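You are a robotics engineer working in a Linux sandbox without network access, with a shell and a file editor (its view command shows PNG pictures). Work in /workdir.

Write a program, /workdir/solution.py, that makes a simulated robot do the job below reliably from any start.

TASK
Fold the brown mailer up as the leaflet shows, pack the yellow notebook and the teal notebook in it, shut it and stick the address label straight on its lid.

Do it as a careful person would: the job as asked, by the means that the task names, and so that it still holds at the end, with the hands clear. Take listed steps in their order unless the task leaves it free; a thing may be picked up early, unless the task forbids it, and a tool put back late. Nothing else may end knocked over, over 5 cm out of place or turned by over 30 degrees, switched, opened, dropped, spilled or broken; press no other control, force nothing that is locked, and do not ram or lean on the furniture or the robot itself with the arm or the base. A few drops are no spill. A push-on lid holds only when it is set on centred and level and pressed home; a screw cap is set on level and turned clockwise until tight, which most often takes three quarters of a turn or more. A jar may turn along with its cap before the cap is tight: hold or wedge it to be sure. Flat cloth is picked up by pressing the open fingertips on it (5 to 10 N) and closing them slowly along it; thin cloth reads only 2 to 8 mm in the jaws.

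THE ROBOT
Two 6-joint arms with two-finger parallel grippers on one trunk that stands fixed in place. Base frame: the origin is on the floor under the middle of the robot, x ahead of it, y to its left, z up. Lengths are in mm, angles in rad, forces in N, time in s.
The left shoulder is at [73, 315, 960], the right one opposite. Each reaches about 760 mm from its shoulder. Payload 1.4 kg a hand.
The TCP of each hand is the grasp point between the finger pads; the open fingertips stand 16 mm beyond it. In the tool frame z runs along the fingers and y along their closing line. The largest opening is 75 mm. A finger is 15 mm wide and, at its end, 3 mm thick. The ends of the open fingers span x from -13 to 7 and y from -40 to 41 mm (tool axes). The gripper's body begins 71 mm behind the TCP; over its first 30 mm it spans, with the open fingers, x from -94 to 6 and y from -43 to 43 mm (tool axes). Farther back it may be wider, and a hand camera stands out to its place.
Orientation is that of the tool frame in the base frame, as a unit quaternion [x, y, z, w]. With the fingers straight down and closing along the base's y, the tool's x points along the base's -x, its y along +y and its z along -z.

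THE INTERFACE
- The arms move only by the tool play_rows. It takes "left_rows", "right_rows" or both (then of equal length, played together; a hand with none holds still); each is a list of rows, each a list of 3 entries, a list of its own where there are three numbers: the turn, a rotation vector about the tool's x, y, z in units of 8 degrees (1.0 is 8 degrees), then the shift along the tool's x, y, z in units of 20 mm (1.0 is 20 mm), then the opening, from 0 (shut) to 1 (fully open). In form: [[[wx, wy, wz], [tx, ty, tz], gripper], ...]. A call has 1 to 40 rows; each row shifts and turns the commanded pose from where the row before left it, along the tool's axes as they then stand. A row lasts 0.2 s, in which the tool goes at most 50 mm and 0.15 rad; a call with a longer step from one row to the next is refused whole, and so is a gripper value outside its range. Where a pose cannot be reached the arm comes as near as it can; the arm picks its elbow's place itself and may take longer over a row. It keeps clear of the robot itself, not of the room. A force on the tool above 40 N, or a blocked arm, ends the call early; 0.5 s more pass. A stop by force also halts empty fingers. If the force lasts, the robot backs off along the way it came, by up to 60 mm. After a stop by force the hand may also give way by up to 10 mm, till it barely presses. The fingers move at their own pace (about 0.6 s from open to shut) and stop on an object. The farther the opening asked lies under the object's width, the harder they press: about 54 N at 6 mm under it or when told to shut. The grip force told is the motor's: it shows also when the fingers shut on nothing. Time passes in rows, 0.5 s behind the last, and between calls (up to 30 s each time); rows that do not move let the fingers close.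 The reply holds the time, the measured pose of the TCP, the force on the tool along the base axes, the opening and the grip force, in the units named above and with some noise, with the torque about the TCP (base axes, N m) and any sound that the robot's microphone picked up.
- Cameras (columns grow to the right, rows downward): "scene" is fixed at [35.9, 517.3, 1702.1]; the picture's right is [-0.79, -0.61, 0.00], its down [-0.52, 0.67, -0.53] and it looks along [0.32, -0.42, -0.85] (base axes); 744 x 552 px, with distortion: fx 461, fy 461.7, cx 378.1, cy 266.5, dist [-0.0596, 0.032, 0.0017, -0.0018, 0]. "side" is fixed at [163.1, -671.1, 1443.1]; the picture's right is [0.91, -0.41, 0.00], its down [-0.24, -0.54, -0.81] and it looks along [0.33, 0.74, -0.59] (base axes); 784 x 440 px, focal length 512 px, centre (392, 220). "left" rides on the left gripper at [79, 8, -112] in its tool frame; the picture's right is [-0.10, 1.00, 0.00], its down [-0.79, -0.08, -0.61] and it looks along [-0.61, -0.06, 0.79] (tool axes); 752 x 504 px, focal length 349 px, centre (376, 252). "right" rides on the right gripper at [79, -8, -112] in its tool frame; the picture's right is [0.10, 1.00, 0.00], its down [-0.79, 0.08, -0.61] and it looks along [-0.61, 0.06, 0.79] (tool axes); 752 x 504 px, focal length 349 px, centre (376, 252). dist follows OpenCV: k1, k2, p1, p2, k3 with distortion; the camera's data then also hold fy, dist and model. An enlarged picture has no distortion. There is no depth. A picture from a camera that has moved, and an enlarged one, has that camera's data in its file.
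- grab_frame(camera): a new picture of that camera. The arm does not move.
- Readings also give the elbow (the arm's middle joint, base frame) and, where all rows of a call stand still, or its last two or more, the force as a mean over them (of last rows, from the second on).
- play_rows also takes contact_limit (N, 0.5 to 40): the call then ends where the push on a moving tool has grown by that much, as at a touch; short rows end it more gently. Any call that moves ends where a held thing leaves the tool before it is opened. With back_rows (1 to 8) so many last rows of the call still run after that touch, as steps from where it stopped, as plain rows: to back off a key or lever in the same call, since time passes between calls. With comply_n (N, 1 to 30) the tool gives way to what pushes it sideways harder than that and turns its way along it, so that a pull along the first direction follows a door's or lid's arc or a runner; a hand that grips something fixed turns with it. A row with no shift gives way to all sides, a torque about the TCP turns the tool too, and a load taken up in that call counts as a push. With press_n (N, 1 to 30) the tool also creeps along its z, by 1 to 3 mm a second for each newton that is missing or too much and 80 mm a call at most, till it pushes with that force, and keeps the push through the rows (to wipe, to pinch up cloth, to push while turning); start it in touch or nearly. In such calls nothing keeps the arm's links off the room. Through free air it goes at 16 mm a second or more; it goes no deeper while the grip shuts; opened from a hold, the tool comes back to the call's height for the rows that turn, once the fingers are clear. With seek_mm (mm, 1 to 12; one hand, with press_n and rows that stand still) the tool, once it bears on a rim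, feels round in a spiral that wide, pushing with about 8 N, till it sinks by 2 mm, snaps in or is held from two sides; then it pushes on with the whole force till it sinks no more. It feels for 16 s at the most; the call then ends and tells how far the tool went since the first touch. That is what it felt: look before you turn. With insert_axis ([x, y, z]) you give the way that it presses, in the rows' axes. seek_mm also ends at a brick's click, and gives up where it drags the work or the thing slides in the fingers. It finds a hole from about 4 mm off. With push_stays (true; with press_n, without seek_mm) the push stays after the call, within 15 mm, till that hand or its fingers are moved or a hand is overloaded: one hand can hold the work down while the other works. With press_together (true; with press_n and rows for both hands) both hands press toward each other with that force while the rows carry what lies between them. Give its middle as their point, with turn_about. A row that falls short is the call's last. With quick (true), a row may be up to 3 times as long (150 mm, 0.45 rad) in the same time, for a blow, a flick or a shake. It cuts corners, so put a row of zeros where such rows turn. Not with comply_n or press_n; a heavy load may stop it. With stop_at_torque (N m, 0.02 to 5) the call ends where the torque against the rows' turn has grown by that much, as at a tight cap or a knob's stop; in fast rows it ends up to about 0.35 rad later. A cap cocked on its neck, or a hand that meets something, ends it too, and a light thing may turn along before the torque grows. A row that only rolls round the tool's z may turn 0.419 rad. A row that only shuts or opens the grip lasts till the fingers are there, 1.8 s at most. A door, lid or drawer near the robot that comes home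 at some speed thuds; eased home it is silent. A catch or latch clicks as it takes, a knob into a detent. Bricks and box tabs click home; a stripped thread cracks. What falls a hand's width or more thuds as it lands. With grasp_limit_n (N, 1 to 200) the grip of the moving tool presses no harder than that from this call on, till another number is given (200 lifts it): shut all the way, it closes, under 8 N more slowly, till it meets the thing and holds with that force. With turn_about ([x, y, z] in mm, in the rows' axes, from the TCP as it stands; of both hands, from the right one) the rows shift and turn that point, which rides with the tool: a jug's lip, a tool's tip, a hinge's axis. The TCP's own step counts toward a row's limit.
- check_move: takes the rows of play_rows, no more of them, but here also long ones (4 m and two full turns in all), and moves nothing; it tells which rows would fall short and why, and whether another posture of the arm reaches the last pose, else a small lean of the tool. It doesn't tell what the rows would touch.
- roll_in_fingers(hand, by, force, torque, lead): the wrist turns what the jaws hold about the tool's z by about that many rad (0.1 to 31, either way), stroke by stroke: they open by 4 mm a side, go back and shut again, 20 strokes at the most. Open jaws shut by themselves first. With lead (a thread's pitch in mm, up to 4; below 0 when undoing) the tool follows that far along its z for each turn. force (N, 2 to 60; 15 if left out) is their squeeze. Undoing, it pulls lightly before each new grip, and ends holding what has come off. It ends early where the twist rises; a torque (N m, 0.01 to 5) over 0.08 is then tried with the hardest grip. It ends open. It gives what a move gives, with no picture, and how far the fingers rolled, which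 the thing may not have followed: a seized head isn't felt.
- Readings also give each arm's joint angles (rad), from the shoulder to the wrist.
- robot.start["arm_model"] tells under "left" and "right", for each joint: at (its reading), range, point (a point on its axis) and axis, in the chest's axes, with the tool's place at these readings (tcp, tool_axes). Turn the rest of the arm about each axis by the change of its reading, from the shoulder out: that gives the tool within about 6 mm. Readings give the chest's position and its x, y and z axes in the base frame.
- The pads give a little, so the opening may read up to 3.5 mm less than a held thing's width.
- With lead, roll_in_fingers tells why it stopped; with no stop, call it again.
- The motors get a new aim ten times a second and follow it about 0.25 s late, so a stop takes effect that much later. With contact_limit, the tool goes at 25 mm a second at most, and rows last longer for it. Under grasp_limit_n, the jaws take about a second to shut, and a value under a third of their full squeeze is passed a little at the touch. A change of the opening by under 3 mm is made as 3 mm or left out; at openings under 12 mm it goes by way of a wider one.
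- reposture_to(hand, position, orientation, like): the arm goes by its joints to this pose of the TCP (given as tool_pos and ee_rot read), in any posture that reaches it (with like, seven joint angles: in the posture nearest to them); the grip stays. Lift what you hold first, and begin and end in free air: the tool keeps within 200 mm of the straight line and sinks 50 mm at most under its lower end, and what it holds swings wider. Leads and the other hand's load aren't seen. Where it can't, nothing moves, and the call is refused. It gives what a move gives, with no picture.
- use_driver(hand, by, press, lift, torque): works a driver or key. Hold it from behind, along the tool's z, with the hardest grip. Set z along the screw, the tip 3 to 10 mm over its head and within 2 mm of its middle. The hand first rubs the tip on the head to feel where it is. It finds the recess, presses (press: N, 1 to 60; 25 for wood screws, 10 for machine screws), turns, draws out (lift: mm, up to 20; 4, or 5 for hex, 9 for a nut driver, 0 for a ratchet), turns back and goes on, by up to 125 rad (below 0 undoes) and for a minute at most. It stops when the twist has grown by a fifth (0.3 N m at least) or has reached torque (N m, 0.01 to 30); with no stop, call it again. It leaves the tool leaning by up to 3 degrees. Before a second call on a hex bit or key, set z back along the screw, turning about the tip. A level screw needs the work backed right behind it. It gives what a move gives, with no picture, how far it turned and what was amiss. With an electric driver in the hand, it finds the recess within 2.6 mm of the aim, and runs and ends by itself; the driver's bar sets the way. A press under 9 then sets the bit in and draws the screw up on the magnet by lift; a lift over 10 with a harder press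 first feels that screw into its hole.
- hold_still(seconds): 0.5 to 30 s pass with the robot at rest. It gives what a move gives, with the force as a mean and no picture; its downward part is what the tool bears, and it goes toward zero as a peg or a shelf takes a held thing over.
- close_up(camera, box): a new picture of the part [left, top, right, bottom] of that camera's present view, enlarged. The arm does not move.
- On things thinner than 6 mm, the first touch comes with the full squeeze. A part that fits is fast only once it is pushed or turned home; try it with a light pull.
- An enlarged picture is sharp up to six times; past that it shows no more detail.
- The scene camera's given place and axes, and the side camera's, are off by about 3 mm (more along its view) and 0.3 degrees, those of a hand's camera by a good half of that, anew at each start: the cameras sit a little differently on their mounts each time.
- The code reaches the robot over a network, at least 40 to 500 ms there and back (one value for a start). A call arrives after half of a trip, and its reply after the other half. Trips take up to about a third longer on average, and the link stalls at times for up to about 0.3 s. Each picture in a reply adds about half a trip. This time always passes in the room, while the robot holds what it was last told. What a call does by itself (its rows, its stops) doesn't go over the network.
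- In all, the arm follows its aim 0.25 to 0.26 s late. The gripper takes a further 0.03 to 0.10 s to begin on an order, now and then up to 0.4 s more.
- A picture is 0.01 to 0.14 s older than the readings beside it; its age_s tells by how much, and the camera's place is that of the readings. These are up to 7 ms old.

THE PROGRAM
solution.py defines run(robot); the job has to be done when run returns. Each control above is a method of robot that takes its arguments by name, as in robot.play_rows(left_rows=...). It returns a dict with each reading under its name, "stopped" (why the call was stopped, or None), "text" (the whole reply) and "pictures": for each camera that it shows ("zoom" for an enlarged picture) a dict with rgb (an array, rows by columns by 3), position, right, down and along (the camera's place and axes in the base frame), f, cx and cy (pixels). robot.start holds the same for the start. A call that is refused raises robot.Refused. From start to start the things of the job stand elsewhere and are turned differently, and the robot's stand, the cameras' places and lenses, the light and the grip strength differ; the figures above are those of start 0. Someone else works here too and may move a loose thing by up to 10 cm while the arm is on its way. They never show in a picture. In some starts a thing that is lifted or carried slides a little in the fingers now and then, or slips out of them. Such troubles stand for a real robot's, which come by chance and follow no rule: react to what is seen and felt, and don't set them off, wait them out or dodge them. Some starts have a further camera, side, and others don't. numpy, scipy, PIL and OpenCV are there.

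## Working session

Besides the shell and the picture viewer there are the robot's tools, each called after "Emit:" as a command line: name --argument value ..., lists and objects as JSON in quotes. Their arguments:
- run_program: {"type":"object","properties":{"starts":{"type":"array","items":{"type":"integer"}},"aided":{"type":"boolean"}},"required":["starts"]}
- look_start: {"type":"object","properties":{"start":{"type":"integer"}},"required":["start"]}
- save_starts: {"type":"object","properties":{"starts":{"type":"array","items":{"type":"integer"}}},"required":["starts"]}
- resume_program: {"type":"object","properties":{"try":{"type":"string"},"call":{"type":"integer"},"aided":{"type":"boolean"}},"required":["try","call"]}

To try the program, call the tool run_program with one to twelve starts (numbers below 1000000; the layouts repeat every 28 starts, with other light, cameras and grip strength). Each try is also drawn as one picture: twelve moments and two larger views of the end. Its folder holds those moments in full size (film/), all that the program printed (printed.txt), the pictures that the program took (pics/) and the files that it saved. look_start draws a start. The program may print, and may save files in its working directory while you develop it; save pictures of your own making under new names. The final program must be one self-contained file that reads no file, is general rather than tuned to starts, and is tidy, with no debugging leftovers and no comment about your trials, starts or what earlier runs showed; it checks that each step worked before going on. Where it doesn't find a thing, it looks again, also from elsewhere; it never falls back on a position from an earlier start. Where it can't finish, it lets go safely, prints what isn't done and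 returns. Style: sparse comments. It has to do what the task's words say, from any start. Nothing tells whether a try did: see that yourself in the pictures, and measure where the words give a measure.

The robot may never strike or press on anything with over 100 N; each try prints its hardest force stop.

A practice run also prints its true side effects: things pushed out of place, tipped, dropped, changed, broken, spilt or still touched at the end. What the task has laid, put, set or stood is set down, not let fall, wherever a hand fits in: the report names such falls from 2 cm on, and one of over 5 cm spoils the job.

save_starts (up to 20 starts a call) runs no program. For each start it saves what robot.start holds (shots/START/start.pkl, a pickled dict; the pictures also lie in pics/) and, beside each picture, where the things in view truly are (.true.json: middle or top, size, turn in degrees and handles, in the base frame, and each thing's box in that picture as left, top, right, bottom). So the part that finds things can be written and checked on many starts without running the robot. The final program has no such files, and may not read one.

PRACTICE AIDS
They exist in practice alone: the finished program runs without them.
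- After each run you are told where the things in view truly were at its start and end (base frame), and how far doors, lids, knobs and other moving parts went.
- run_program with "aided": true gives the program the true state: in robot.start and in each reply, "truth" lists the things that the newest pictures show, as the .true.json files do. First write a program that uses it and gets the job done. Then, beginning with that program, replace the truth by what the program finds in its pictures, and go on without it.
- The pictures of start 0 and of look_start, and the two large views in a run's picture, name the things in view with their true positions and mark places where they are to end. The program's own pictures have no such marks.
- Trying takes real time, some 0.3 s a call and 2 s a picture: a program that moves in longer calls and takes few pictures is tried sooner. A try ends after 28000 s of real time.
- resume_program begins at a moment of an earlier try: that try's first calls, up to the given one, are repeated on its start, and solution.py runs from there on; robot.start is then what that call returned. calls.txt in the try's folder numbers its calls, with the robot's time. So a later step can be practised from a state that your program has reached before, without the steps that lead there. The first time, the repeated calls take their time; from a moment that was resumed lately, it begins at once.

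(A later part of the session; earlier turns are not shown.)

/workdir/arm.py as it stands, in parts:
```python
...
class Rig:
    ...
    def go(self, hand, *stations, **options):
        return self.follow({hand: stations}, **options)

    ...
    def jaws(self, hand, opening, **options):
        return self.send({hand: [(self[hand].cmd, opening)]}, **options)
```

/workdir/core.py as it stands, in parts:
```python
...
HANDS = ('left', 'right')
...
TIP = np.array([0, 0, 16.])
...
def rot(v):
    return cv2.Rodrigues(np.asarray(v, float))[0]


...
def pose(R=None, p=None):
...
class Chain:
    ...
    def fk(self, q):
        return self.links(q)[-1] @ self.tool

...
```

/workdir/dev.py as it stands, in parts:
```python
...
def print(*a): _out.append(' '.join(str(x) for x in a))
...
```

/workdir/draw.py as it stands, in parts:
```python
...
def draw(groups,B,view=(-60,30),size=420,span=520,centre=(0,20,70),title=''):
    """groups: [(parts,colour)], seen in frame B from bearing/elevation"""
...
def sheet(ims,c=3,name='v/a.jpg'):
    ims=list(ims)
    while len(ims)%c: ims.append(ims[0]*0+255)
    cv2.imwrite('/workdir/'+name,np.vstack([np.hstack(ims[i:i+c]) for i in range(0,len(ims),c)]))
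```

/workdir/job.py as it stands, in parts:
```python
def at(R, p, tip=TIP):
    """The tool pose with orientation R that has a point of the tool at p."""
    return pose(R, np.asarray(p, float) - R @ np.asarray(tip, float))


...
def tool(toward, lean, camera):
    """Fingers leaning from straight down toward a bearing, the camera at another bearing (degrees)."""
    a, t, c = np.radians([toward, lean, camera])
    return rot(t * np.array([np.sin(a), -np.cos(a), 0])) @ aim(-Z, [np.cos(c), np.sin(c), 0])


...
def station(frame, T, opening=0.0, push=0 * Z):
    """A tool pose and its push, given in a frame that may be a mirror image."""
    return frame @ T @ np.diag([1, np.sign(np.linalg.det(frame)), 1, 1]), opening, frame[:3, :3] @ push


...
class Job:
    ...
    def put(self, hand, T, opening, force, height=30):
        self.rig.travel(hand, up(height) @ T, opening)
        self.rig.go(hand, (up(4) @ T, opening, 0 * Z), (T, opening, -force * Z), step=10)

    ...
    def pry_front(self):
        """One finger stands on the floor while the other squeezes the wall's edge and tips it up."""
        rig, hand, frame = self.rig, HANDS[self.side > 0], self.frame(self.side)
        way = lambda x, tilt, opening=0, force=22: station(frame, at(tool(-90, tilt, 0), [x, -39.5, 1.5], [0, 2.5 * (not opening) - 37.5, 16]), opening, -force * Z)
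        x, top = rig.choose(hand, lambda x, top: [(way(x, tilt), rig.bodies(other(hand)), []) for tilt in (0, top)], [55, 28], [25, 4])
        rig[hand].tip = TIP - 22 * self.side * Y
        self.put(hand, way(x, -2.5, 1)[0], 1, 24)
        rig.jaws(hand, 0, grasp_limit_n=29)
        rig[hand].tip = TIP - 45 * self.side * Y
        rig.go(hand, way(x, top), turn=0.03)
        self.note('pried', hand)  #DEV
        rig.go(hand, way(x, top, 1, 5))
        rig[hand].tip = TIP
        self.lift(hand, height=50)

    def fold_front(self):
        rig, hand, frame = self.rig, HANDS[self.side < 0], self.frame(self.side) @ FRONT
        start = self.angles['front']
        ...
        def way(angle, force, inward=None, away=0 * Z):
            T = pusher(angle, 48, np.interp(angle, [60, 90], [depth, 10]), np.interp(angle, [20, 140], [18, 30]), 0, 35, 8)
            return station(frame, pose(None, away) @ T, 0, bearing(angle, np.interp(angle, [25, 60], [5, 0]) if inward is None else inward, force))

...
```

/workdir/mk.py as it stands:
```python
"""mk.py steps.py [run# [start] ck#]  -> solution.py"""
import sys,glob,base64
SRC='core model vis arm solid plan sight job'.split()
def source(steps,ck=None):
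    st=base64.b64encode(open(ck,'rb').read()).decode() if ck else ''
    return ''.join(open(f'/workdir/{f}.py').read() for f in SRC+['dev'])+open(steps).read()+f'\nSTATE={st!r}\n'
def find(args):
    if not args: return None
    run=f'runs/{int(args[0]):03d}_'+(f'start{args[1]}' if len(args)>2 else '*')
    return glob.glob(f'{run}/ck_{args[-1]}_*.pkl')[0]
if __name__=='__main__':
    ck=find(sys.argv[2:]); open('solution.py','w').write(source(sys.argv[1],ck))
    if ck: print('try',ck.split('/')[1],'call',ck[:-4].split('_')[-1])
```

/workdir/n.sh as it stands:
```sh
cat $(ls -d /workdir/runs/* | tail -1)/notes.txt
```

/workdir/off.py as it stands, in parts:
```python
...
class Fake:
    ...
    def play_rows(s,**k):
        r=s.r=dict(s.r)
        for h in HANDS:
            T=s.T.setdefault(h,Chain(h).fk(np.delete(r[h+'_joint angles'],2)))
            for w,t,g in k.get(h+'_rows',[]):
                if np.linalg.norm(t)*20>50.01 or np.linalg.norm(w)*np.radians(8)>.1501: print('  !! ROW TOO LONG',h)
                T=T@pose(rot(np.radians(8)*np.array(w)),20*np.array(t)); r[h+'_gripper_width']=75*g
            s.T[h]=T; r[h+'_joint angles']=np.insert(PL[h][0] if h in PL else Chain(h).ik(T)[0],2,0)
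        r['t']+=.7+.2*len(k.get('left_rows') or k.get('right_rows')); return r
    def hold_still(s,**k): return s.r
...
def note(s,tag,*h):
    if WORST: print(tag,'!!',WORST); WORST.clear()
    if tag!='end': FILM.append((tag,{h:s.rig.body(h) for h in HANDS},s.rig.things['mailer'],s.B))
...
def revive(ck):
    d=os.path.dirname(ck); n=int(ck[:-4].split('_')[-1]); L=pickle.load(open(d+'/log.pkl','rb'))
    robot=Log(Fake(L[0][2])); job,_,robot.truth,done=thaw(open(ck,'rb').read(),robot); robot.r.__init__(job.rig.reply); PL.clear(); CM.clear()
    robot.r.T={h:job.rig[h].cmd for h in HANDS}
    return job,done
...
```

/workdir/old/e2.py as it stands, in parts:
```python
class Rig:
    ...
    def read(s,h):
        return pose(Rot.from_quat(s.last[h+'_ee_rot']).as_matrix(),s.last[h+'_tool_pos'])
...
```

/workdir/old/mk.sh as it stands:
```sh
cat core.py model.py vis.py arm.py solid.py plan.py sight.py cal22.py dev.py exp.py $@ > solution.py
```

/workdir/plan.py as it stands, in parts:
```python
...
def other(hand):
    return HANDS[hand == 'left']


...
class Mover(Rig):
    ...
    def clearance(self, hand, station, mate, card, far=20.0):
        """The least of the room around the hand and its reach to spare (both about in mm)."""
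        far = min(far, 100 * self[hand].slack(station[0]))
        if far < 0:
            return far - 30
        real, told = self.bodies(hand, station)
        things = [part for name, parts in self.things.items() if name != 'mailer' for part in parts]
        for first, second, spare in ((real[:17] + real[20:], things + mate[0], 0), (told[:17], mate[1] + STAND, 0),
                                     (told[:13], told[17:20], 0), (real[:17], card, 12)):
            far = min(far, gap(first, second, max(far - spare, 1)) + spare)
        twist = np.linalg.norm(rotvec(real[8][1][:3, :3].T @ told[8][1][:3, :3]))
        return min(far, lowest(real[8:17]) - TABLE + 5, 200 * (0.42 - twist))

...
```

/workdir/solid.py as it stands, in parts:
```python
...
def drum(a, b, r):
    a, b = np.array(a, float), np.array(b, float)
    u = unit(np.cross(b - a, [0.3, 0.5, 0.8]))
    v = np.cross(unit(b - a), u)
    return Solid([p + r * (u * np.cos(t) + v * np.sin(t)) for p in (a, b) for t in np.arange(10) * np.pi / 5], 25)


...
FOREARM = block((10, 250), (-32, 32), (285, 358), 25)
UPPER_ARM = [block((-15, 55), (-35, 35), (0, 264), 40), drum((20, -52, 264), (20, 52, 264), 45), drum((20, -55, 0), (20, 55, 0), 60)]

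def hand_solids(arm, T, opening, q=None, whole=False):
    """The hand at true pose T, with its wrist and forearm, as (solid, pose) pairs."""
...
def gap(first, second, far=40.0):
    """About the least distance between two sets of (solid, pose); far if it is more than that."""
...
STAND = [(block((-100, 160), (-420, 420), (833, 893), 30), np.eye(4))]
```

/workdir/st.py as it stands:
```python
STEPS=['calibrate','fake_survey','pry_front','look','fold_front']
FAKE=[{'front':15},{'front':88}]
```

Emit:
resume_program --try "028_start15" --call 50 --aided true

```text
start 15: the program ran to its end; ended at 146 s after 25 calls; force stops 0; side effects: none; picture: runs/034_start15/film.png
truly, at the start (base frame, mm): brown mailer middle [396.0, -33.0, 761.0], turned -106.0 degrees; yellow notebook middle [515.0, 329.0, 815.0], turned 0.0 degrees; brown mailer inside top [400.0, -34.0, 763.0], turned -106.0 degrees; teal notebook middle [502.0, 274.0, 815.0], turned 0.0 degrees; address label middle [568.0, -345.0, 835.0], turned -91.0 degrees; brown mailer right front ear middle [280.0, -127.0, 761.0], turned to -0.0 degrees (shut 90.0, open 0.0); brown mailer right outer wall middle [362.0, -151.0, 761.0], turned to 0.0 degrees (shut 90.0, open 0.0); brown mailer right wall top middle [355.0, -177.0, 761.0], turned to 0.0 degrees (shut 90.0, open 0.0); brown mailer left front ear middle [347.0, 108.0, 761.0], turned to -0.0 degrees (shut 90.0, open 0.0); brown mailer front wall middle [313.0, -9.0, 761.0], turned to 0.0 degrees (shut 90.0, open 0.0); brown mailer right inner wall middle [347.0, -203.0, 761.0], turned to 0.0 degrees (shut 90.0, open 0.0); brown mailer left inner wall middle [444.0, 137.0, 761.0], turned to 0.0 degrees (shut 90.0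, open 0.0); brown mailer left wall top middle [437.0, 111.0, 761.0], turned to 0.0 degrees (shut 90.0, open 0.0); brown mailer left outer wall middle [429.0, 85.0, 761.0], turned to 0.0 degrees (shut 90.0, open 0.0); brown mailer right back ear middle [444.0, -174.0, 761.0], turned to 0.0 degrees (shut 90.0, open 0.0); brown mailer back wall middle [479.0, -57.0, 761.0], turned to -0.0 degrees (shut 90.0, open 0.0)
truly, at the end (base frame, mm): brown mailer middle [394.0, -31.0, 761.0], turned -106.0 degrees; yellow notebook middle [515.0, 329.0, 815.0], turned 0.0 degrees; brown mailer inside top [398.0, -32.0, 763.0], turned -106.0 degrees; teal notebook middle [502.0, 274.0, 815.0], turned 0.0 degrees; address label middle [568.0, -345.0, 835.0], turned -91.0 degrees; brown mailer back wall middle [478.0, -55.0, 761.0], turned to -0.0 degrees (shut 90.0, open 0.0); brown mailer front wall middle [311.0, -7.0, 762.0], turned to 0.1 degrees (shut 90.0, open 0.0); brown mailer left front ear middle [346.0, 110.0, 762.0], turned to 0.0 degrees (shut 90.0, open 0.0); brown mailer left outer wall middle [428.0, 87.0, 762.0], turned to 0.1 degrees (shut 90.0, open 0.0); brown mailer left back ear middle [510.0, 63.0, 762.0], turned to 0.1 degrees (shut 90.0, open 0.0); brown mailer right outer wall middle [360.0, -149.0, 762.0], turned to 0.0 degrees (shut 90.0, open 0.0); brown mailer left wall top middle [436.0, 113.0, 762.0], turned to -0.0 degrees (shut 90.0, open 0.0); brown mailer right back ear middle [442.0, -172.0, 762.0], turned to 0.0 degrees (shut 90.0, open 0.0); brown mailer lid middle [559.0, -78.0, 762.0], turned to 0.0 degrees (shut 90.0, open 0.0); brown mailer right wall top middle [353.0, -175.0, 762.0], turned to -0.0 degrees (shut 90.0, open 0.0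); brown mailer left inner wall middle [443.0, 139.0, 762.0], turned to -0.0 degrees (shut 90.0, open 0.0)
truly, parts that move: brown mailer right front ear turns from 90 (shut) to 0 (open) degrees: -0 at the start, -0 to -0 on the way, 0 at the end; brown mailer right outer wall turns from 90 (shut) to 0 (open) degrees: 0 at the start, 0 to 0 on the way, 0 at the end; brown mailer right wall top turns from 90 (shut) to 0 (open) degrees: 0 at the start, 0 to 0 on the way, -0 at the end; brown mailer left front ear turns from 90 (shut) to 0 (open) degrees: -0 at the start, -0 to -0 on the way, 0 at the end; brown mailer front wall turns from 90 (shut) to 0 (open) degrees: 0 at the start, 0 to 0.1 on the way, 0.1 at the end; brown mailer right inner wall turns from 90 (shut) to 0 (open) degrees: 0 at the start, 0 to 0 on the way, -0 at the end; brown mailer left inner wall turns from 90 (shut) to 0 (open) degrees: 0 at the start, 0 to 0 on the way, -0 at the end; brown mailer left wall top turns from 90 (shut) to 0 (open) degrees: 0 at the start, 0 to 0 on the way, -0 at the end
```

```bash
cd /workdir && sh n.sh
```

```text
== pry_front
choose right [55. 28.] 20.0
pried #54 t=113 B=(394.6,-32.1,-106.0)  |r e=[ -4.4  10.3 -16.1] F=[ -0.7  -3.1 -17.9] w=0
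done 21s #57 t=117 B=(395.4,-32.0,-106.1) 
== look
done 2s #60 t=119 B=(395.4,-32.0,-106.1) 
== fold_front
choose right [-20.2  20.9 222.9  18.7 -39.1] 20.0
touch #65 t=132 B=(395.4,-32.0,-106.1)  |l e=[10.2 31.5 17.7] F=[0.  0.3 0.2] w=0 |r e=[ 5.3 -1.5 -4.5] F=[ -0.   -4.6 -28.7] w=0
sweep 16 lag -90 rho 45/48 R 6.0 #66 t=133 B=(395.4,-32.0,-106.1) 
sweep 122 lag -2 rho 37/36 R 0.0 #67 t=136 B=(395.4,-32.0,-106.1) 
sweep 140 lag -0 rho 37/36 R 0.0 #68 t=137 B=(395.4,-32.0,-106.1) 
sweep 157 lag -1 rho 34/36 R 0.0 #69 t=138 B=(395.4,-32.0,-106.1) 
sweep 168 lag -3 rho 35/36 R 0.0 #70 t=139 B=(395.4,-32.0,-106.1) 
done 27s #75 t=146 B=(394.7,-32.5,-106.0) 
```

```bash
cd /workdir && python - <<'E'
import pickle
for run in ('034','032','031'):
    L=pickle.load(open(f'runs/{run}_start15/log.pkl','rb'))
    for n,k,r in L[1:6]:
        if 't' in r: print(n,len(k.get('right_rows',[])),r['t'],r['right_tool_pos'],r['right_ee_rot'],r['right_wrist_force'],r['right_gripper_width'],r['right_grasp_force'])
E
```

```text
play_rows 14 100.3 [310.7, -74.6, 807.6] [-0.571, 0.82, -0.032, -0.008] [-1.3, -3.6, 0.7] 74.9 0.0
play_rows 9 102.8 [305.3, -74.0, 778.0] [-0.572, 0.82, -0.026, -0.016] [3.4, -0.1, 27.5] 74.9 0.0
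play_rows 1 108.4 [304.2, -72.5, 778.7] [-0.572, 0.819, -0.029, -0.013] [-0.9, -0.1, 28.5] 64.7 24.8
play_rows 18 112.6 [331.4, -74.6, 782.7] [-0.561, 0.793, 0.181, -0.157] [-2.7, -3.8, 18.4] 0.0 39.7
play_rows 5 114.2 [305.5, -68.3, 804.5] [-0.538, 0.794, 0.206, -0.195] [0.9, 1.9, 6.3] 74.6 0.1
play_rows 14 100.3 [310.2, -73.8, 808.1] [-0.571, 0.82, -0.029, -0.007] [-0.5, -2.6, 0.7] 74.9 0.0
play_rows 9 102.7 [306.1, -73.0, 778.8] [-0.572, 0.82, -0.026, -0.014] [0.4, -1.8, 28.6] 74.9 0.0
play_rows 1 108.3 [304.9, -74.3, 778.1] [-0.571, 0.82, -0.027, -0.015] [1.9, 0.7, 27.6] 71.6 17.4
play_rows 3 111.2 [307.9, -74.0, 782.2] [-0.57, 0.82, 0.004, -0.041] [-2.1, -1.7, 25.0] 71.0 17.3
play_rows 14 100.3 [310.7, -74.6, 807.6] [-0.571, 0.82, -0.032, -0.008] [-1.3, -3.6, 0.7] 74.9 0.0
play_rows 9 102.8 [305.3, -74.0, 778.0] [-0.572, 0.82, -0.026, -0.016] [3.4, -0.1, 27.5] 74.9 0.0
play_rows 1 108.4 [305.6, -73.8, 778.1] [-0.571, 0.82, -0.026, -0.014] [1.1, 0.3, 28.1] 71.9 13.0
play_rows 2 109.6 [309.3, -74.3, 782.2] [-0.569, 0.821, 0.007, -0.042] [-3.8, -1.5, 25.1] 71.6 11.4
```

```bash
cd /workdir && python - <<'E'
s=open('job.py').read()
s=s.replace("""        way = lambda x, tilt, opening=0, force=22: station(frame, at(tool(-90, tilt, 0), [x, -39.5, 1.5], [0, 2.5 * (not opening) - 37.5, 16]), opening, -force * Z)""",
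"""        way = lambda x, tilt, width=60, force=26: station(frame, at(tool(-90, tilt, 0), [x, 0.5 * width - 77, 1.5], TIP - width / 2 * Y), width / 75, -force * Z)""")
s=s.replace("""        self.put(hand, way(x, -2.5, 1)[0], 1, 24)
        rig.jaws(hand, 0, grasp_limit_n=29)
""","""        self.put(hand, way(x, -2.5, 75)[0], 1, 27)
        rig.jaws(hand, 67 / 75)
        self.note('shut', hand)  #DEV
""")
s=s.replace("""        rig.go(hand, way(x, top), turn=0.03)
""","""        rig.go(hand, way(x, 8, 65), turn=0.03)
        self.note('pried', hand); print(rig.reply[hand + '_grasp_force'])  #DEV
        rig.go(hand, way(x, top, 59), turn=0.03); print(rig.reply[hand + '_grasp_force'])
""").replace("way(x, top, 1, 5)","way(x, top, 75, 5)")
open('job.py','w').write(s)
E
python off.py st.py 28 2 | tail -4; python mk.py st.py 28 2
```

```text
== pry_front 0.3s cpu, t=113
== look 0.0s cpu, t=113
choose right [-20.2  20.9 222.9  18.7 -39.1] 20.0
== fold_front 1.2s cpu, t=142
try 028_start15 call 50
```

Emit:
resume_program --try "028_start15" --call 50 --aided true

```text
start 15: the program ran to its end; ended at 143 s after 27 calls; force stops 0; side effects: none; picture: runs/035_start15/film.png
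truly, at the start (base frame, mm): brown mailer middle [396.0, -33.0, 761.0], turned -106.0 degrees; yellow notebook middle [515.0, 329.0, 815.0], turned 0.0 degrees; brown mailer inside top [400.0, -34.0, 763.0], turned -106.0 degrees; teal notebook middle [502.0, 274.0, 815.0], turned 0.0 degrees; address label middle [568.0, -345.0, 835.0], turned -91.0 degrees; brown mailer right front ear middle [280.0, -127.0, 761.0], turned to -0.0 degrees (shut 90.0, open 0.0); brown mailer right outer wall middle [362.0, -151.0, 761.0], turned to 0.0 degrees (shut 90.0, open 0.0); brown mailer right wall top middle [355.0, -177.0, 761.0], turned to 0.0 degrees (shut 90.0, open 0.0); brown mailer left front ear middle [347.0, 108.0, 761.0], turned to -0.0 degrees (shut 90.0, open 0.0); brown mailer front wall middle [313.0, -9.0, 761.0], turned to 0.0 degrees (shut 90.0, open 0.0); brown mailer right inner wall middle [347.0, -203.0, 761.0], turned to 0.0 degrees (shut 90.0, open 0.0); brown mailer left inner wall middle [444.0, 137.0, 761.0], turned to 0.0 degrees (shut 90.0, open 0.0); brown mailer left wall top middle [437.0, 111.0, 761.0], turned to 0.0 degrees (shut 90.0, open 0.0); brown mailer left outer wall middle [429.0, 85.0, 761.0], turned to 0.0 degrees (shut 90.0, open 0.0); brown mailer right back ear middle [444.0, -174.0, 761.0], turned to 0.0 degrees (shut 90.0, open 0.0); brown mailer back wall middle [479.0, -57.0, 761.0], turned to -0.0 degrees (shut 90.0, open 0.0)
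truly, at the end (base frame, mm): brown mailer middle [396.0, -33.0, 762.0], turned -106.0 degrees; yellow notebook middle [515.0, 329.0, 815.0], turned 0.0 degrees; brown mailer inside top [400.0, -34.0, 763.0], turned -106.0 degrees; teal notebook middle [502.0, 274.0, 815.0], turned 0.0 degrees; address label middle [568.0, -345.0, 835.0], turned -91.0 degrees; brown mailer back wall middle [479.0, -57.0, 762.0], turned to 0.0 degrees (shut 90.0, open 0.0); brown mailer front wall middle [313.0, -9.0, 764.0], turned to 5.3 degrees (shut 90.0, open 0.0); brown mailer left front ear middle [348.0, 108.0, 764.0], turned to 0.0 degrees (shut 90.0, open 0.0); brown mailer left outer wall middle [430.0, 85.0, 762.0], turned to 0.2 degrees (shut 90.0, open 0.0); brown mailer left back ear middle [512.0, 61.0, 762.0], turned to 0.0 degrees (shut 90.0, open 0.0); brown mailer right outer wall middle [362.0, -150.0, 762.0], turned to 0.1 degrees (shut 90.0, open 0.0); brown mailer left wall top middle [437.0, 111.0, 762.0], turned to -0.0 degrees (shut 90.0, open 0.0); brown mailer right back ear middle [444.0, -174.0, 762.0], turned to 0.0 degrees (shut 90.0, open 0.0); brown mailer lid middle [561.0, -80.0, 762.0], turned to -0.0 degrees (shut 90.0, open 0.0); brown mailer right wall top middle [355.0, -177.0, 762.0], turned to -0.0 degrees (shut 90.0, open 0.0); brown mailer left inner wall middle [445.0, 137.0, 762.0], turned to -0.0 degrees (shut 90.0, open 0.0)
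truly, parts that move: brown mailer right front ear turns from 90 (shut) to 0 (open) degrees: -0 at the start, -0 to -0 on the way, 0 at the end; brown mailer right outer wall turns from 90 (shut) to 0 (open) degrees: 0 at the start, 0 to 0.1 on the way, 0.1 at the end; brown mailer right wall top turns from 90 (shut) to 0 (open) degrees: 0 at the start, 0 to 0 on the way, -0 at the end; brown mailer left front ear turns from 90 (shut) to 0 (open) degrees: -0 at the start, -0 to -0 on the way, 0 at the end; brown mailer front wall turns from 90 (shut) to 0 (open) degrees: 0 at the start, 0 to 14.4 on the way, 5.3 at the end; brown mailer right inner wall turns from 90 (shut) to 0 (open) degrees: 0 at the start, 0 to 0 on the way, -0 at the end; brown mailer left inner wall turns from 90 (shut) to 0 (open) degrees: 0 at the start, 0 to 0 on the way, -0 at the end; brown mailer left wall top turns from 90 (shut) to 0 (open) degrees: 0 at the start, 0 to 0 on the way, -0 at the end
```

```bash
cd /workdir && sh n.sh
```

```text
== pry_front
choose right [55. 28.] 20.0
shut #53 t=104 B=(395.6,-34.3,-105.9)  |r e=[ 3.6 -1.9 -2. ] F=[ -0.3  -3.1 -30.8] w=71
pried #54 t=106 B=(395.6,-34.3,-105.9) front=14 |r e=[ 1.7 -0.3 -0.1] F=[ -1.1  -6.2 -28.6] w=70
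18.6
0.1
pried #55 t=110 B=(396.6,-34.3,-105.9) front=4 |r e=[-1.1  3.6 -0.1] F=[ -1.   -4.7 -27.2] w=57
done 15s #58 t=114 B=(396.6,-34.3,-105.9) 
== look
done 2s #61 t=116 B=(396.6,-34.3,-105.9) 
== fold_front
choose right [-20.2  20.9 222.9  18.7 -39.1] 20.0
touch #66 t=129 B=(396.6,-34.1,-106.0)  |l e=[3.6 3.  3.5] F=[-0.1  5.2 -1.6] w=0 |r e=[ 5.3 -1.9 -4.5] F=[  0.6  -4.4 -27.5] w=0
sweep 20 lag -69 rho 42/47 R 6.0 #67 t=130 B=(396.6,-34.1,-106.0) front=5
sweep 105 lag -3 rho 37/37 R 0.0 #68 t=132 B=(396.6,-34.1,-106.0) 
sweep 124 lag 1 rho 35/36 R 0.0 #69 t=133 B=(396.6,-34.1,-106.0) 
sweep 139 lag 0 rho 35/36 R 0.1 #70 t=134 B=(396.6,-34.1,-106.0) 
sweep 154 lag -0 rho 35/36 R 0.1 #71 t=135 B=(396.6,-34.1,-106.0) 
sweep 168 lag -2 rho 34/36 R 0.1 #72 t=136 B=(396.6,-34.1,-106.0) 
done 27s #77 t=143 B=(396.6,-34.3,-105.9) 
```

```bash
cd /workdir && python - <<'E'
s=open('job.py').read()
a=s.index("        rig[hand].tip = TIP - 22"); b=s.index("        rig[hand].tip = TIP\n")
s=s[:a]+"""        rig[hand].tip = TIP - 22 * self.side * Y
        self.put(hand, way(x, -3, 75)[0], 1, 27)
        for tilt in (top - 6, top):
            rig[hand].tip = TIP - 22 * self.side * Y
            rig.go(hand, way(x, -3, 75))
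            rig.jaws(hand, 66 / 75)
            self.note('shut', hand)  #DEV
            rig[hand].tip = TIP - 45 * self.side * Y
            rig.go(hand, way(x, tilt, 60), turn=0.05)
            self.note('pried', hand); print(rig.reply[hand + '_grasp_force'])  #DEV
            rig.go(hand, way(x, tilt, 75, 15))
"""+s[b:]
open('job.py','w').write(s)
E
python off.py st.py 28 2 | tail -4; python mk.py st.py 28 2
```

```text
== pry_front 0.3s cpu, t=118
== look 0.0s cpu, t=118
choose right [-20.2  20.9 222.9  18.7 -39.1] 20.0
== fold_front 1.2s cpu, t=147
try 028_start15 call 50
```

Emit:
resume_program --try "028_start15" --call 50 --aided true

```text
start 15: the program ran to its end; ended at 153 s after 39 calls; force stops 1, the hardest at 40 N; side effects: none; picture: runs/036_start15/film.png
truly, at the start (base frame, mm): brown mailer middle [396.0, -33.0, 761.0], turned -106.0 degrees; yellow notebook middle [515.0, 329.0, 815.0], turned 0.0 degrees; brown mailer inside top [400.0, -34.0, 763.0], turned -106.0 degrees; teal notebook middle [502.0, 274.0, 815.0], turned 0.0 degrees; address label middle [568.0, -345.0, 835.0], turned -91.0 degrees; brown mailer right front ear middle [280.0, -127.0, 761.0], turned to -0.0 degrees (shut 90.0, open 0.0); brown mailer right outer wall middle [362.0, -151.0, 761.0], turned to 0.0 degrees (shut 90.0, open 0.0); brown mailer right wall top middle [355.0, -177.0, 761.0], turned to 0.0 degrees (shut 90.0, open 0.0); brown mailer left front ear middle [347.0, 108.0, 761.0], turned to -0.0 degrees (shut 90.0, open 0.0); brown mailer front wall middle [313.0, -9.0, 761.0], turned to 0.0 degrees (shut 90.0, open 0.0); brown mailer right inner wall middle [347.0, -203.0, 761.0], turned to 0.0 degrees (shut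 90.0, open 0.0); brown mailer left inner wall middle [444.0, 137.0, 761.0], turned to 0.0 degrees (shut 90.0, open 0.0); brown mailer left wall top middle [437.0, 111.0, 761.0], turned to 0.0 degrees (shut 90.0, open 0.0); brown mailer left outer wall middle [429.0, 85.0, 761.0], turned to 0.0 degrees (shut 90.0, open 0.0); brown mailer right back ear middle [444.0, -174.0, 761.0], turned to 0.0 degrees (shut 90.0, open 0.0); brown mailer back wall middle [479.0, -57.0, 761.0], turned to -0.0 degrees (shut 90.0, open 0.0)
truly, at the end (base frame, mm): brown mailer middle [393.0, -31.0, 762.0], turned -106.0 degrees; yellow notebook middle [515.0, 329.0, 815.0], turned 0.0 degrees; brown mailer inside top [396.0, -32.0, 763.0], turned -106.0 degrees; teal notebook middle [502.0, 274.0, 815.0], turned 0.0 degrees; address label middle [568.0, -345.0, 835.0], turned -91.0 degrees; brown mailer back wall middle [476.0, -55.0, 762.0], turned to -0.0 degrees (shut 90.0, open 0.0); brown mailer front wall middle [312.0, -7.0, 770.0], turned to 21.9 degrees (shut 90.0, open 0.0); brown mailer left front ear middle [347.0, 110.0, 770.0], turned to 0.0 degrees (shut 90.0, open 0.0); brown mailer left outer wall middle [427.0, 87.0, 762.0], turned to 0.1 degrees (shut 90.0, open 0.0); brown mailer left back ear middle [509.0, 62.0, 762.0], turned to 0.0 degrees (shut 90.0, open 0.0); brown mailer left wall top middle [435.0, 113.0, 762.0], turned to -0.0 degrees (shut 90.0, open 0.0); brown mailer right outer wall middle [358.0, -148.0, 762.0], turned to 0.1 degrees (shut 90.0, open 0.0); brown mailer lid middle [557.0, -79.0, 761.0], turned to 0.0 degrees (shut 90.0, open 0.0); brown mailer right back ear middle [440.0, -172.0, 762.0], turned to 0.0 degrees (shut 90.0, open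 0.0); brown mailer left inner wall middle [443.0, 139.0, 762.0], turned to -0.0 degrees (shut 90.0, open 0.0); brown mailer right wall top middle [350.0, -174.0, 762.0], turned to -0.0 degrees (shut 90.0, open 0.0)
truly, parts that move: brown mailer right front ear turns from 90 (shut) to 0 (open) degrees: -0 at the start, -0 to -0 on the way, 0 at the end; brown mailer right outer wall turns from 90 (shut) to 0 (open) degrees: 0 at the start, 0 to 0.1 on the way, 0.1 at the end; brown mailer right wall top turns from 90 (shut) to 0 (open) degrees: 0 at the start, 0 to 0 on the way, -0 at the end; brown mailer left front ear turns from 90 (shut) to 0 (open) degrees: -0 at the start, -0 to -0 on the way, 0 at the end; brown mailer front wall turns from 90 (shut) to 0 (open) degrees: 0 at the start, 0 to 55 on the way, 21.9 at the end; brown mailer right inner wall turns from 90 (shut) to 0 (open) degrees: 0 at the start, 0 to 0 on the way, -0 at the end; brown mailer left inner wall turns from 90 (shut) to 0 (open) degrees: 0 at the start, 0 to 0 on the way, -0 at the end; brown mailer left wall top turns from 90 (shut) to 0 (open) degrees: 0 at the start, 0 to 0 on the way, -0 at the end
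```

```bash
cd /workdir && sh n.sh
```

```text
== pry_front
choose right [55. 28.] 20.0
shut #54 t=105 B=(395.6,-34.1,-106.0)  |r e=[ 2.5 -3.5  0.5] F=[ -0.1  -2.8 -29.5] w=68
pried #55 t=107 B=(395.6,-34.1,-106.0) front=34 |r e=[-0.5  0.5  0.8] F=[ -1.2  -4.8 -26.5] w=63
12.8
  [58] stopped in r .. ol passed its limit at 40 N (the readings are from after the stop); the commanded pose is now the measured one
shut #58 t=111 B=(394.4,-33.9,-106.1) front=11 |r e=None F=[ 0.1 -0.  -0.9] w=70
pried #59 t=114 B=(393.6,-33.1,-106.3) front=12 |r e=[-0.3 -3.6  0.3] F=[ -0.8  -3.9 -26.8] w=59
0.0
done 21s #62 t=119 B=(393.6,-32.5,-106.5) 
== look
done 2s #65 t=120 B=(393.6,-32.5,-106.5) 
== fold_front
choose right [-20.2  20.9 222.9  18.7 -39.1] 20.0
touch #70 t=134 B=(393.6,-32.5,-106.5) front=9 |l e=[1.9 1.8 0.3] F=[-0.   4.  -0.7] w=0 |r e=[ 0.8 -5.5 -4.6] F=[  0.8  -3.8 -27.9] w=0
sweep 28 lag -1 rho 46/44 R 6.0 #71 t=135 B=(393.6,-32.5,-106.5) front=29
sweep 45 lag 4 rho 45/42 R 5.9 #72 t=136 B=(393.6,-32.5,-106.5) front=43
  [73] left hand ou .. approached as far as the arm can: row 1 (row 1: the arm would meet the other arm; short by 4.0 mm and 0.0 rad)
sweep 58 lag 18 rho 45/41 R 6.2 #73 t=137 B=(393.6,-32.5,-106.5) 
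  [74] left hand ou .. roached as far as the arm can: row 1 (row 1: the arm would meet the other arm; short by 12.0 mm and 0.052 rad)
sweep 55 lag 17 rho 45/42 R 7.8 #74 t=138 B=(393.6,-32.5,-106.5) 
  [75] left hand ou .. roached as far as the arm can: row 1 (row 1: the arm would meet the other arm; short by 12.0 mm and 0.052 rad)
sweep 54 lag 17 rho 46/42 R 9.2 #75 t=138 B=(393.6,-32.5,-106.5) 
  [76] left hand ou .. roached as far as the arm can: row 1 (row 1: the arm would meet the other arm; short by 13.0 mm and 0.052 rad)
sweep 53 lag 17 rho 46/42 R 10.6 #76 t=139 B=(393.6,-32.5,-106.5) 
  [77] left hand ou .. roached as far as the arm can: row 1 (row 1: the arm would meet the other arm; short by 12.0 mm and 0.035 rad)
sweep 52 lag 16 rho 47/42 R 12.0 #77 t=140 B=(393.6,-32.5,-106.5) 
sweep 52 lag 12 rho 46/42 R 12.0 #78 t=141 B=(393.6,-32.5,-106.5) front=48
  [79] left hand ou .. proached as far as the arm can: row 1 (row 1: the arm would meet the other arm; short by 4.0 mm and 0.017 rad)
sweep 56 lag 15 rho 46/42 R 12.0 #79 t=142 B=(393.6,-32.5,-106.5) front=49
sweep 57 lag 16 rho 46/41 R 12.0 #80 t=142 B=(393.6,-32.5,-106.5) 
sweep 57 lag 11 rho 45/41 R 12.0 #81 t=143 B=(393.6,-32.5,-106.5) front=53
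sweep 62 lag 15 rho 44/41 R 12.0 #82 t=144 B=(393.6,-32.5,-106.5) front=55
sweep 62 lag 16 rho 44/41 R 12.0 #83 t=145 B=(393.6,-32.5,-106.5) 
sweep 62 lag 16 rho 44/41 R 12.0 #84 t=146 B=(393.6,-32.5,-106.5) 
done 39s #89 t=153 B=(393.4,-32.0,-106.1) front=22
```

```bash
cd /workdir && cat > q.py <<'E'
import sys,re; sys.argv=['x']
from off import *
N=['f']*8+['palm','drum','motor','cam','bar','w0','w1','w2','fore','up','elb','sh']
def pair(A,B):
    return min((gap([a],[b],60),N[i]+'-'+N[j]) for i,a in enumerate(A) for j,b in enumerate(B))
def replay(run,ck):
    job,done=revive(mk.find(ck)); rig=job.rig
    L=pickle.load(open(glob.glob(f'runs/{run:03d}_*')[0]+'/log.pkl','rb'))
    cmd={h:rig[h].cmd for h in HANDS}
    for i,(n,k,r) in enumerate(L[1:]):
        if n!='play_rows': continue
        for h in HANDS:
            for w,t,g in k.get(h+'_rows',[]): cmd[h]=cmd[h]@pose(rot(np.radians(8)*np.array(w)),20*np.array(t))
        Q={h:np.delete(r[h+'_joint angles'],2) for h in HANDS}
        C={h:hand_solids(rig[h],cmd[h],0,whole=True) for h in HANDS}; R={h:hand_solids(rig[h],rig[h].fk(Q[h]),0,whole=True) for h in HANDS}
        h='left' if 'left_rows' in k else 'right'; o=other(h); m=re.search(r'meet the other arm; short by ([\d.]+)',r['text'])
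        a,b=pair(C[h],C[o]),pair(C[h],R[o])
        if m or min(a[0],b[0])<14: print(run,i,'cc %.0f %s'%a,'cr %.0f %s'%b,m and m[1])
        if r['stopped']: cmd={h:rig[h].fk(Q[h]) for h in HANDS}
replay(36,['28','2']); replay(27,['23','4']); replay(26,['23','4']);replay(32,['28','2'])
E
python q.py
```

```text
36 22 cc 16 w0-elb cr 28 w0-elb 4.0
36 23 cc 16 w0-elb cr 26 f-palm 12.0
36 24 cc 16 w0-elb cr 18 f-palm 12.0
36 25 cc 13 palm-fore cr 15 f-palm 13.0
36 26 cc 7 palm-fore cr 12 f-palm 12.0
36 27 cc 7 palm-fore cr 11 f-palm None
36 28 cc 6 palm-fore cr 8 f-palm 4.0
36 29 cc 6 palm-fore cr 8 f-palm None
36 30 cc 7 palm-fore cr 9 f-palm None
36 31 cc 4 palm-fore cr 7 f-palm None
36 32 cc 4 palm-fore cr 6 f-palm None
36 33 cc 4 palm-fore cr 7 f-palm None
27 4 cc 23 palm-w0 cr 4 w0-w0 None
27 5 cc 22 palm-w0 cr 13 palm-w0 None
27 9 cc 17 palm-w0 cr -1 w0-w0 None
27 10 cc 13 palm-w0 cr 5 palm-w0 None
27 12 cc 35 w0-w2 cr 5 w0-w0 None
27 13 cc 34 w0-w0 cr 5 w0-w0 None
27 14 cc 7 palm-w0 cr -22 w0-w0 None
27 15 cc 5 palm-w0 cr -4 w0-w0 None
27 16 cc 36 w2-w2 cr 8 w0-w0 None
27 24 cc 21 w0-w2 cr 0 w0-w0 None
27 25 cc 21 palm-w0 cr 7 w0-w0 None
27 29 cc 15 palm-w0 cr -2 w0-w0 None
27 30 cc 14 palm-w0 cr 9 w0-w2 None
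27 34 cc 21 palm-w0 cr 9 palm-palm None
27 35 cc 19 palm-w0 cr 13 palm-w0 None
27 39 cc 15 palm-w0 cr 3 palm-palm None
27 40 cc 12 palm-w0 cr 4 palm-w0 None
26 4 cc 23 palm-w0 cr 4 w0-w0 None
26 13 cc 17 palm-w0 cr 10 palm-palm None
26 14 cc 23 palm-w0 cr 6 palm-palm None
26 15 cc 25 palm-w0 cr 8 palm-palm None
26 16 cc 26 palm-w0 cr 13 w0-w0 None
```

```bash
cd /workdir && python - <<'E'
s=open('solid.py').read()
s=s.replace("drum((20, -52, 264), (20, 52, 264), 45)","drum((20, -64, 264), (20, 64, 264), 58)")
open('solid.py','w').write(s)
s=open('plan.py').read()
s=s.replace("(told[:17], mate[1] + STAND, 0),","(told[:19], mate[1][:19], 0), (told[:17], STAND, 0),")
open('plan.py','w').write(s)
s=open('job.py').read()
s=s.replace("[18, 30]), 0, 35, 8)","[18, 30]), 0, 40, 20)")
s=s.replace("""        self.put(hand, way(x, -3, 75)[0], 1, 27)
        for tilt in (top - 6, top):
            rig[hand].tip = TIP - 22 * self.side * Y
            rig.go(hand, way(x, -3, 75))
""","""        self.put(hand, way(x, -3, 75)[0], 1, 10)
        for tilt in (top - 6, top):
            rig[hand].tip = TIP - 22 * self.side * Y
            rig.go(hand, way(x, -3, 75, 10), way(x, -3, 75))
""").replace("force=26: station","force=24: station").replace("way(x, tilt, 75, 15)","way(x, tilt, 75, 10)")
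open('job.py','w').write(s)
E
F=7:8 python off.py st.py 28 2 | tail -4; python mk.py st.py 28 2
```

```text
== pry_front 0.3s cpu, t=119
== look 0.0s cpu, t=119
choose right [-20.2  20.9 222.9  18.7 -39.1] 20.0
== fold_front 1.1s cpu, t=147
try 028_start15 call 50
```

View /workdir/v/a.jpg

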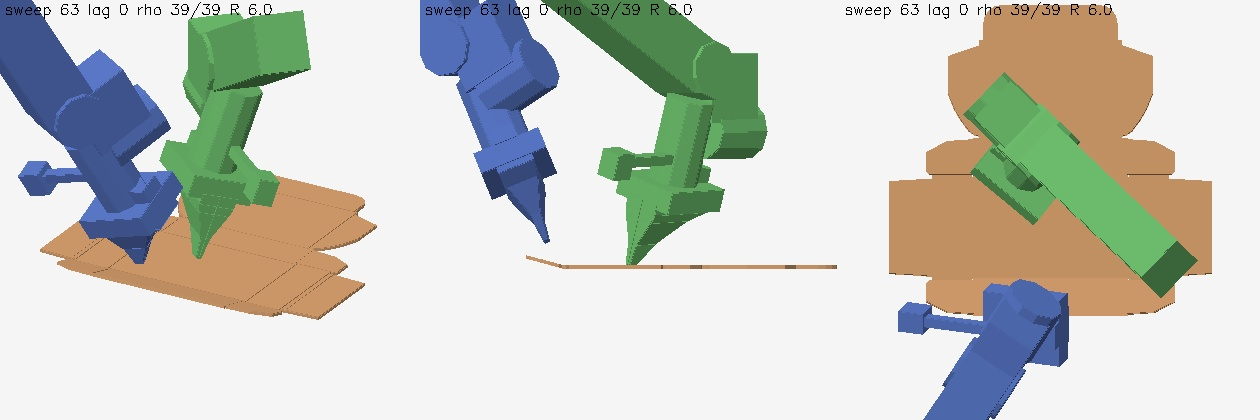

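```bash
cd /workdir && cat >> q.py <<'E'
E
python - <<'E'
s=open('/workdir/q.py').read()
s=s.replace("        if r['stopped']","        if i==24:\n            print(len(C[h]),h); sheet([draw([(C['left'],(200,120,90)),(C['right'],(110,190,110)),(R['right'],(110,190,210))],job.B,v,span=800,centre=(0,-80,170)) for v in [(-60,25),(0,0),(-90,89)]]); print(r['text'][300:700])\n        if r['stopped']").replace("; replay(27,['23','4']); replay(26,['23','4']);replay(32,['28','2'])","")
open('/workdir/q.py','w').write(s)
E
python q.py | head -12
```

```text
36 20 cc 8 w0-elb cr 17 w0-elb None
36 21 cc 9 w0-elb cr 18 w0-elb None
36 22 cc 6 w0-elb cr 15 w0-elb 4.0
36 23 cc 4 w0-elb cr 14 w0-elb 12.0
36 24 cc 3 w0-elb cr 10 w0-elb 12.0
20 left
8.0]
left hand out of reach, approached as far as the arm can: row 1 (row 1: the arm would meet the other arm; short by 12.0 mm and 0.052 rad)
right_tool_pos: [416.4, -22.8, 777.1]
right_ee_rot: [-0.251, 0.955, 0.146, -0.065]
right_wrist_force: [4.7, -1.5, 27.7]
right_torque: [0.07, -0.11, 0.04]
```

View /workdir/v/a.jpg

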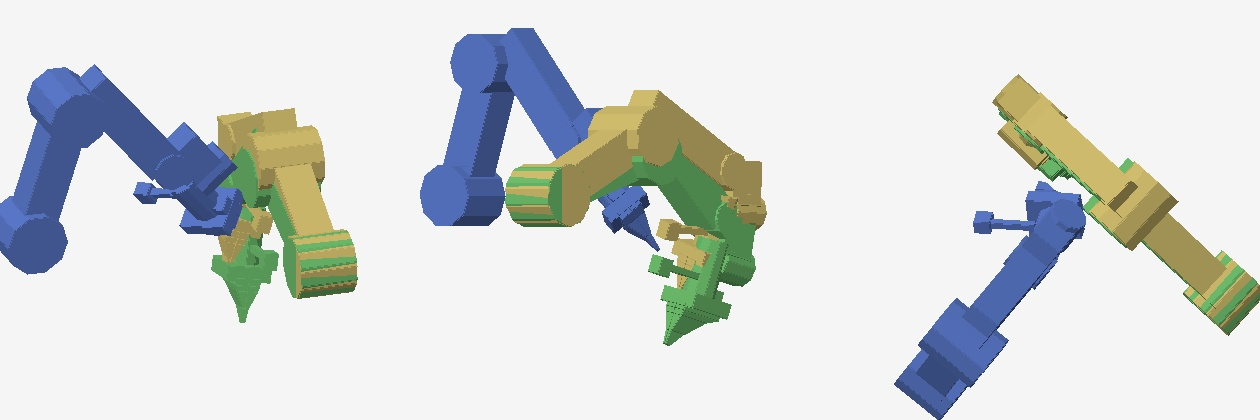

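Emit:
resume_program --try "028_start15" --call 50 --aided true

```text
start 15: the program ran to its end; ended at 142 s after 26 calls; force stops 0; side effects: none; picture: runs/037_start15/film.png
truly, at the start (base frame, mm): brown mailer middle [396.0, -33.0, 761.0], turned -106.0 degrees; yellow notebook middle [515.0, 329.0, 815.0], turned 0.0 degrees; brown mailer inside top [400.0, -34.0, 763.0], turned -106.0 degrees; teal notebook middle [502.0, 274.0, 815.0], turned 0.0 degrees; address label middle [568.0, -345.0, 835.0], turned -91.0 degrees; brown mailer right front ear middle [280.0, -127.0, 761.0], turned to -0.0 degrees (shut 90.0, open 0.0); brown mailer right outer wall middle [362.0, -151.0, 761.0], turned to 0.0 degrees (shut 90.0, open 0.0); brown mailer right wall top middle [355.0, -177.0, 761.0], turned to 0.0 degrees (shut 90.0, open 0.0); brown mailer left front ear middle [347.0, 108.0, 761.0], turned to -0.0 degrees (shut 90.0, open 0.0); brown mailer front wall middle [313.0, -9.0, 761.0], turned to 0.0 degrees (shut 90.0, open 0.0); brown mailer right inner wall middle [347.0, -203.0, 761.0], turned to 0.0 degrees (shut 90.0, open 0.0); brown mailer left inner wall middle [444.0, 137.0, 761.0], turned to 0.0 degrees (shut 90.0, open 0.0); brown mailer left wall top middle [437.0, 111.0, 761.0], turned to 0.0 degrees (shut 90.0, open 0.0); brown mailer left outer wall middle [429.0, 85.0, 761.0], turned to 0.0 degrees (shut 90.0, open 0.0); brown mailer right back ear middle [444.0, -174.0, 761.0], turned to 0.0 degrees (shut 90.0, open 0.0); brown mailer back wall middle [479.0, -57.0, 761.0], turned to -0.0 degrees (shut 90.0, open 0.0)
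truly, at the end (base frame, mm): brown mailer middle [396.0, -32.0, 761.0], turned -106.0 degrees; yellow notebook middle [515.0, 329.0, 815.0], turned 0.0 degrees; brown mailer inside top [399.0, -33.0, 763.0], turned -106.0 degrees; teal notebook middle [502.0, 274.0, 815.0], turned 0.0 degrees; address label middle [568.0, -345.0, 835.0], turned -91.0 degrees; brown mailer back wall middle [479.0, -56.0, 762.0], turned to 0.0 degrees (shut 90.0, open 0.0); brown mailer front wall middle [313.0, -9.0, 765.0], turned to 7.7 degrees (shut 90.0, open 0.0); brown mailer left front ear middle [347.0, 109.0, 765.0], turned to 0.0 degrees (shut 90.0, open 0.0); brown mailer left outer wall middle [429.0, 85.0, 762.0], turned to 0.1 degrees (shut 90.0, open 0.0); brown mailer left back ear middle [511.0, 62.0, 762.0], turned to 0.0 degrees (shut 90.0, open 0.0); brown mailer left wall top middle [437.0, 112.0, 762.0], turned to 0.0 degrees (shut 90.0, open 0.0); brown mailer right outer wall middle [362.0, -150.0, 762.0], turned to 0.0 degrees (shut 90.0, open 0.0); brown mailer lid middle [560.0, -79.0, 762.0], turned to -0.0 degrees (shut 90.0, open 0.0); brown mailer right back ear middle [444.0, -173.0, 762.0], turned to 0.1 degrees (shut 90.0, open 0.0); brown mailer left inner wall middle [444.0, 138.0, 762.0], turned to 0.0 degrees (shut 90.0, open 0.0); brown mailer right wall top middle [354.0, -176.0, 762.0], turned to -0.0 degrees (shut 90.0, open 0.0)
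truly, parts that move: brown mailer right front ear turns from 90 (shut) to 0 (open) degrees: -0 at the start, -0 to -0 on the way, 0 at the end; brown mailer right outer wall turns from 90 (shut) to 0 (open) degrees: 0 at the start, 0 to 0 on the way, 0 at the end; brown mailer right wall top turns from 90 (shut) to 0 (open) degrees: 0 at the start, 0 to 0 on the way, -0 at the end; brown mailer left front ear turns from 90 (shut) to 0 (open) degrees: -0 at the start, -0 to -0 on the way, 0 at the end; brown mailer front wall turns from 90 (shut) to 0 (open) degrees: 0 at the start, 0 to 7.7 on the way, 7.7 at the end; brown mailer right inner wall turns from 90 (shut) to 0 (open) degrees: 0 at the start, 0 to 0 on the way, -0 at the end; brown mailer left inner wall turns from 90 (shut) to 0 (open) degrees: 0 at the start, 0 to 0 on the way, 0 at the end; brown mailer left wall top turns from 90 (shut) to 0 (open) degrees: 0 at the start, 0 to 0 on the way, 0 at the end
```

```bash
cd /workdir && sh n.sh
```

```text
== pry_front
choose right [55. 28.] 20.0
shut #54 t=105 B=(395.6,-34.3,-105.9)  |r e=[ 2.2 -2.   0.6] F=[ -0.5  -2.6 -27.3] w=68
pried #55 t=107 B=(397.6,-34.5,-105.8) front=7 |r e=[-0.8  0.3  0.6] F=[ -0.9  -4.5 -25.3] w=59
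0.1
shut #58 t=112 B=(396.6,-34.1,-106.0)  |r e=[ 1.1 -5.   1. ] F=[ -0.   -2.6 -27.7] w=67
pried #59 t=115 B=(396.6,-33.9,-106.0)  |r e=[-1.3 -1.  -0.1] F=[ -0.9  -3.5 -23.8] w=58
0.1
done 20s #62 t=120 B=(396.6,-33.9,-106.0) 
== look
done 2s #65 t=121 B=(396.6,-33.9,-106.0) 
== fold_front
choose right [-20.2  20.9 222.9  18.7 -39.1] 20.0
touch #70 t=134 B=(396.6,-33.9,-106.0) front=5 |l e=[1.5 3.2 1.9] F=[ 0.3  4.  -0.7] w=0 |r e=[ 4.7 -1.8 -3.9] F=[  0.1  -4.6 -27.8] w=0
  [71] stopped in r .. row 2 (left hand): the arm was blocked (hand on something outside); the commanded pose is now the measured one
done 20s #76 t=142 B=(396.5,-33.6,-105.9) front=8
```

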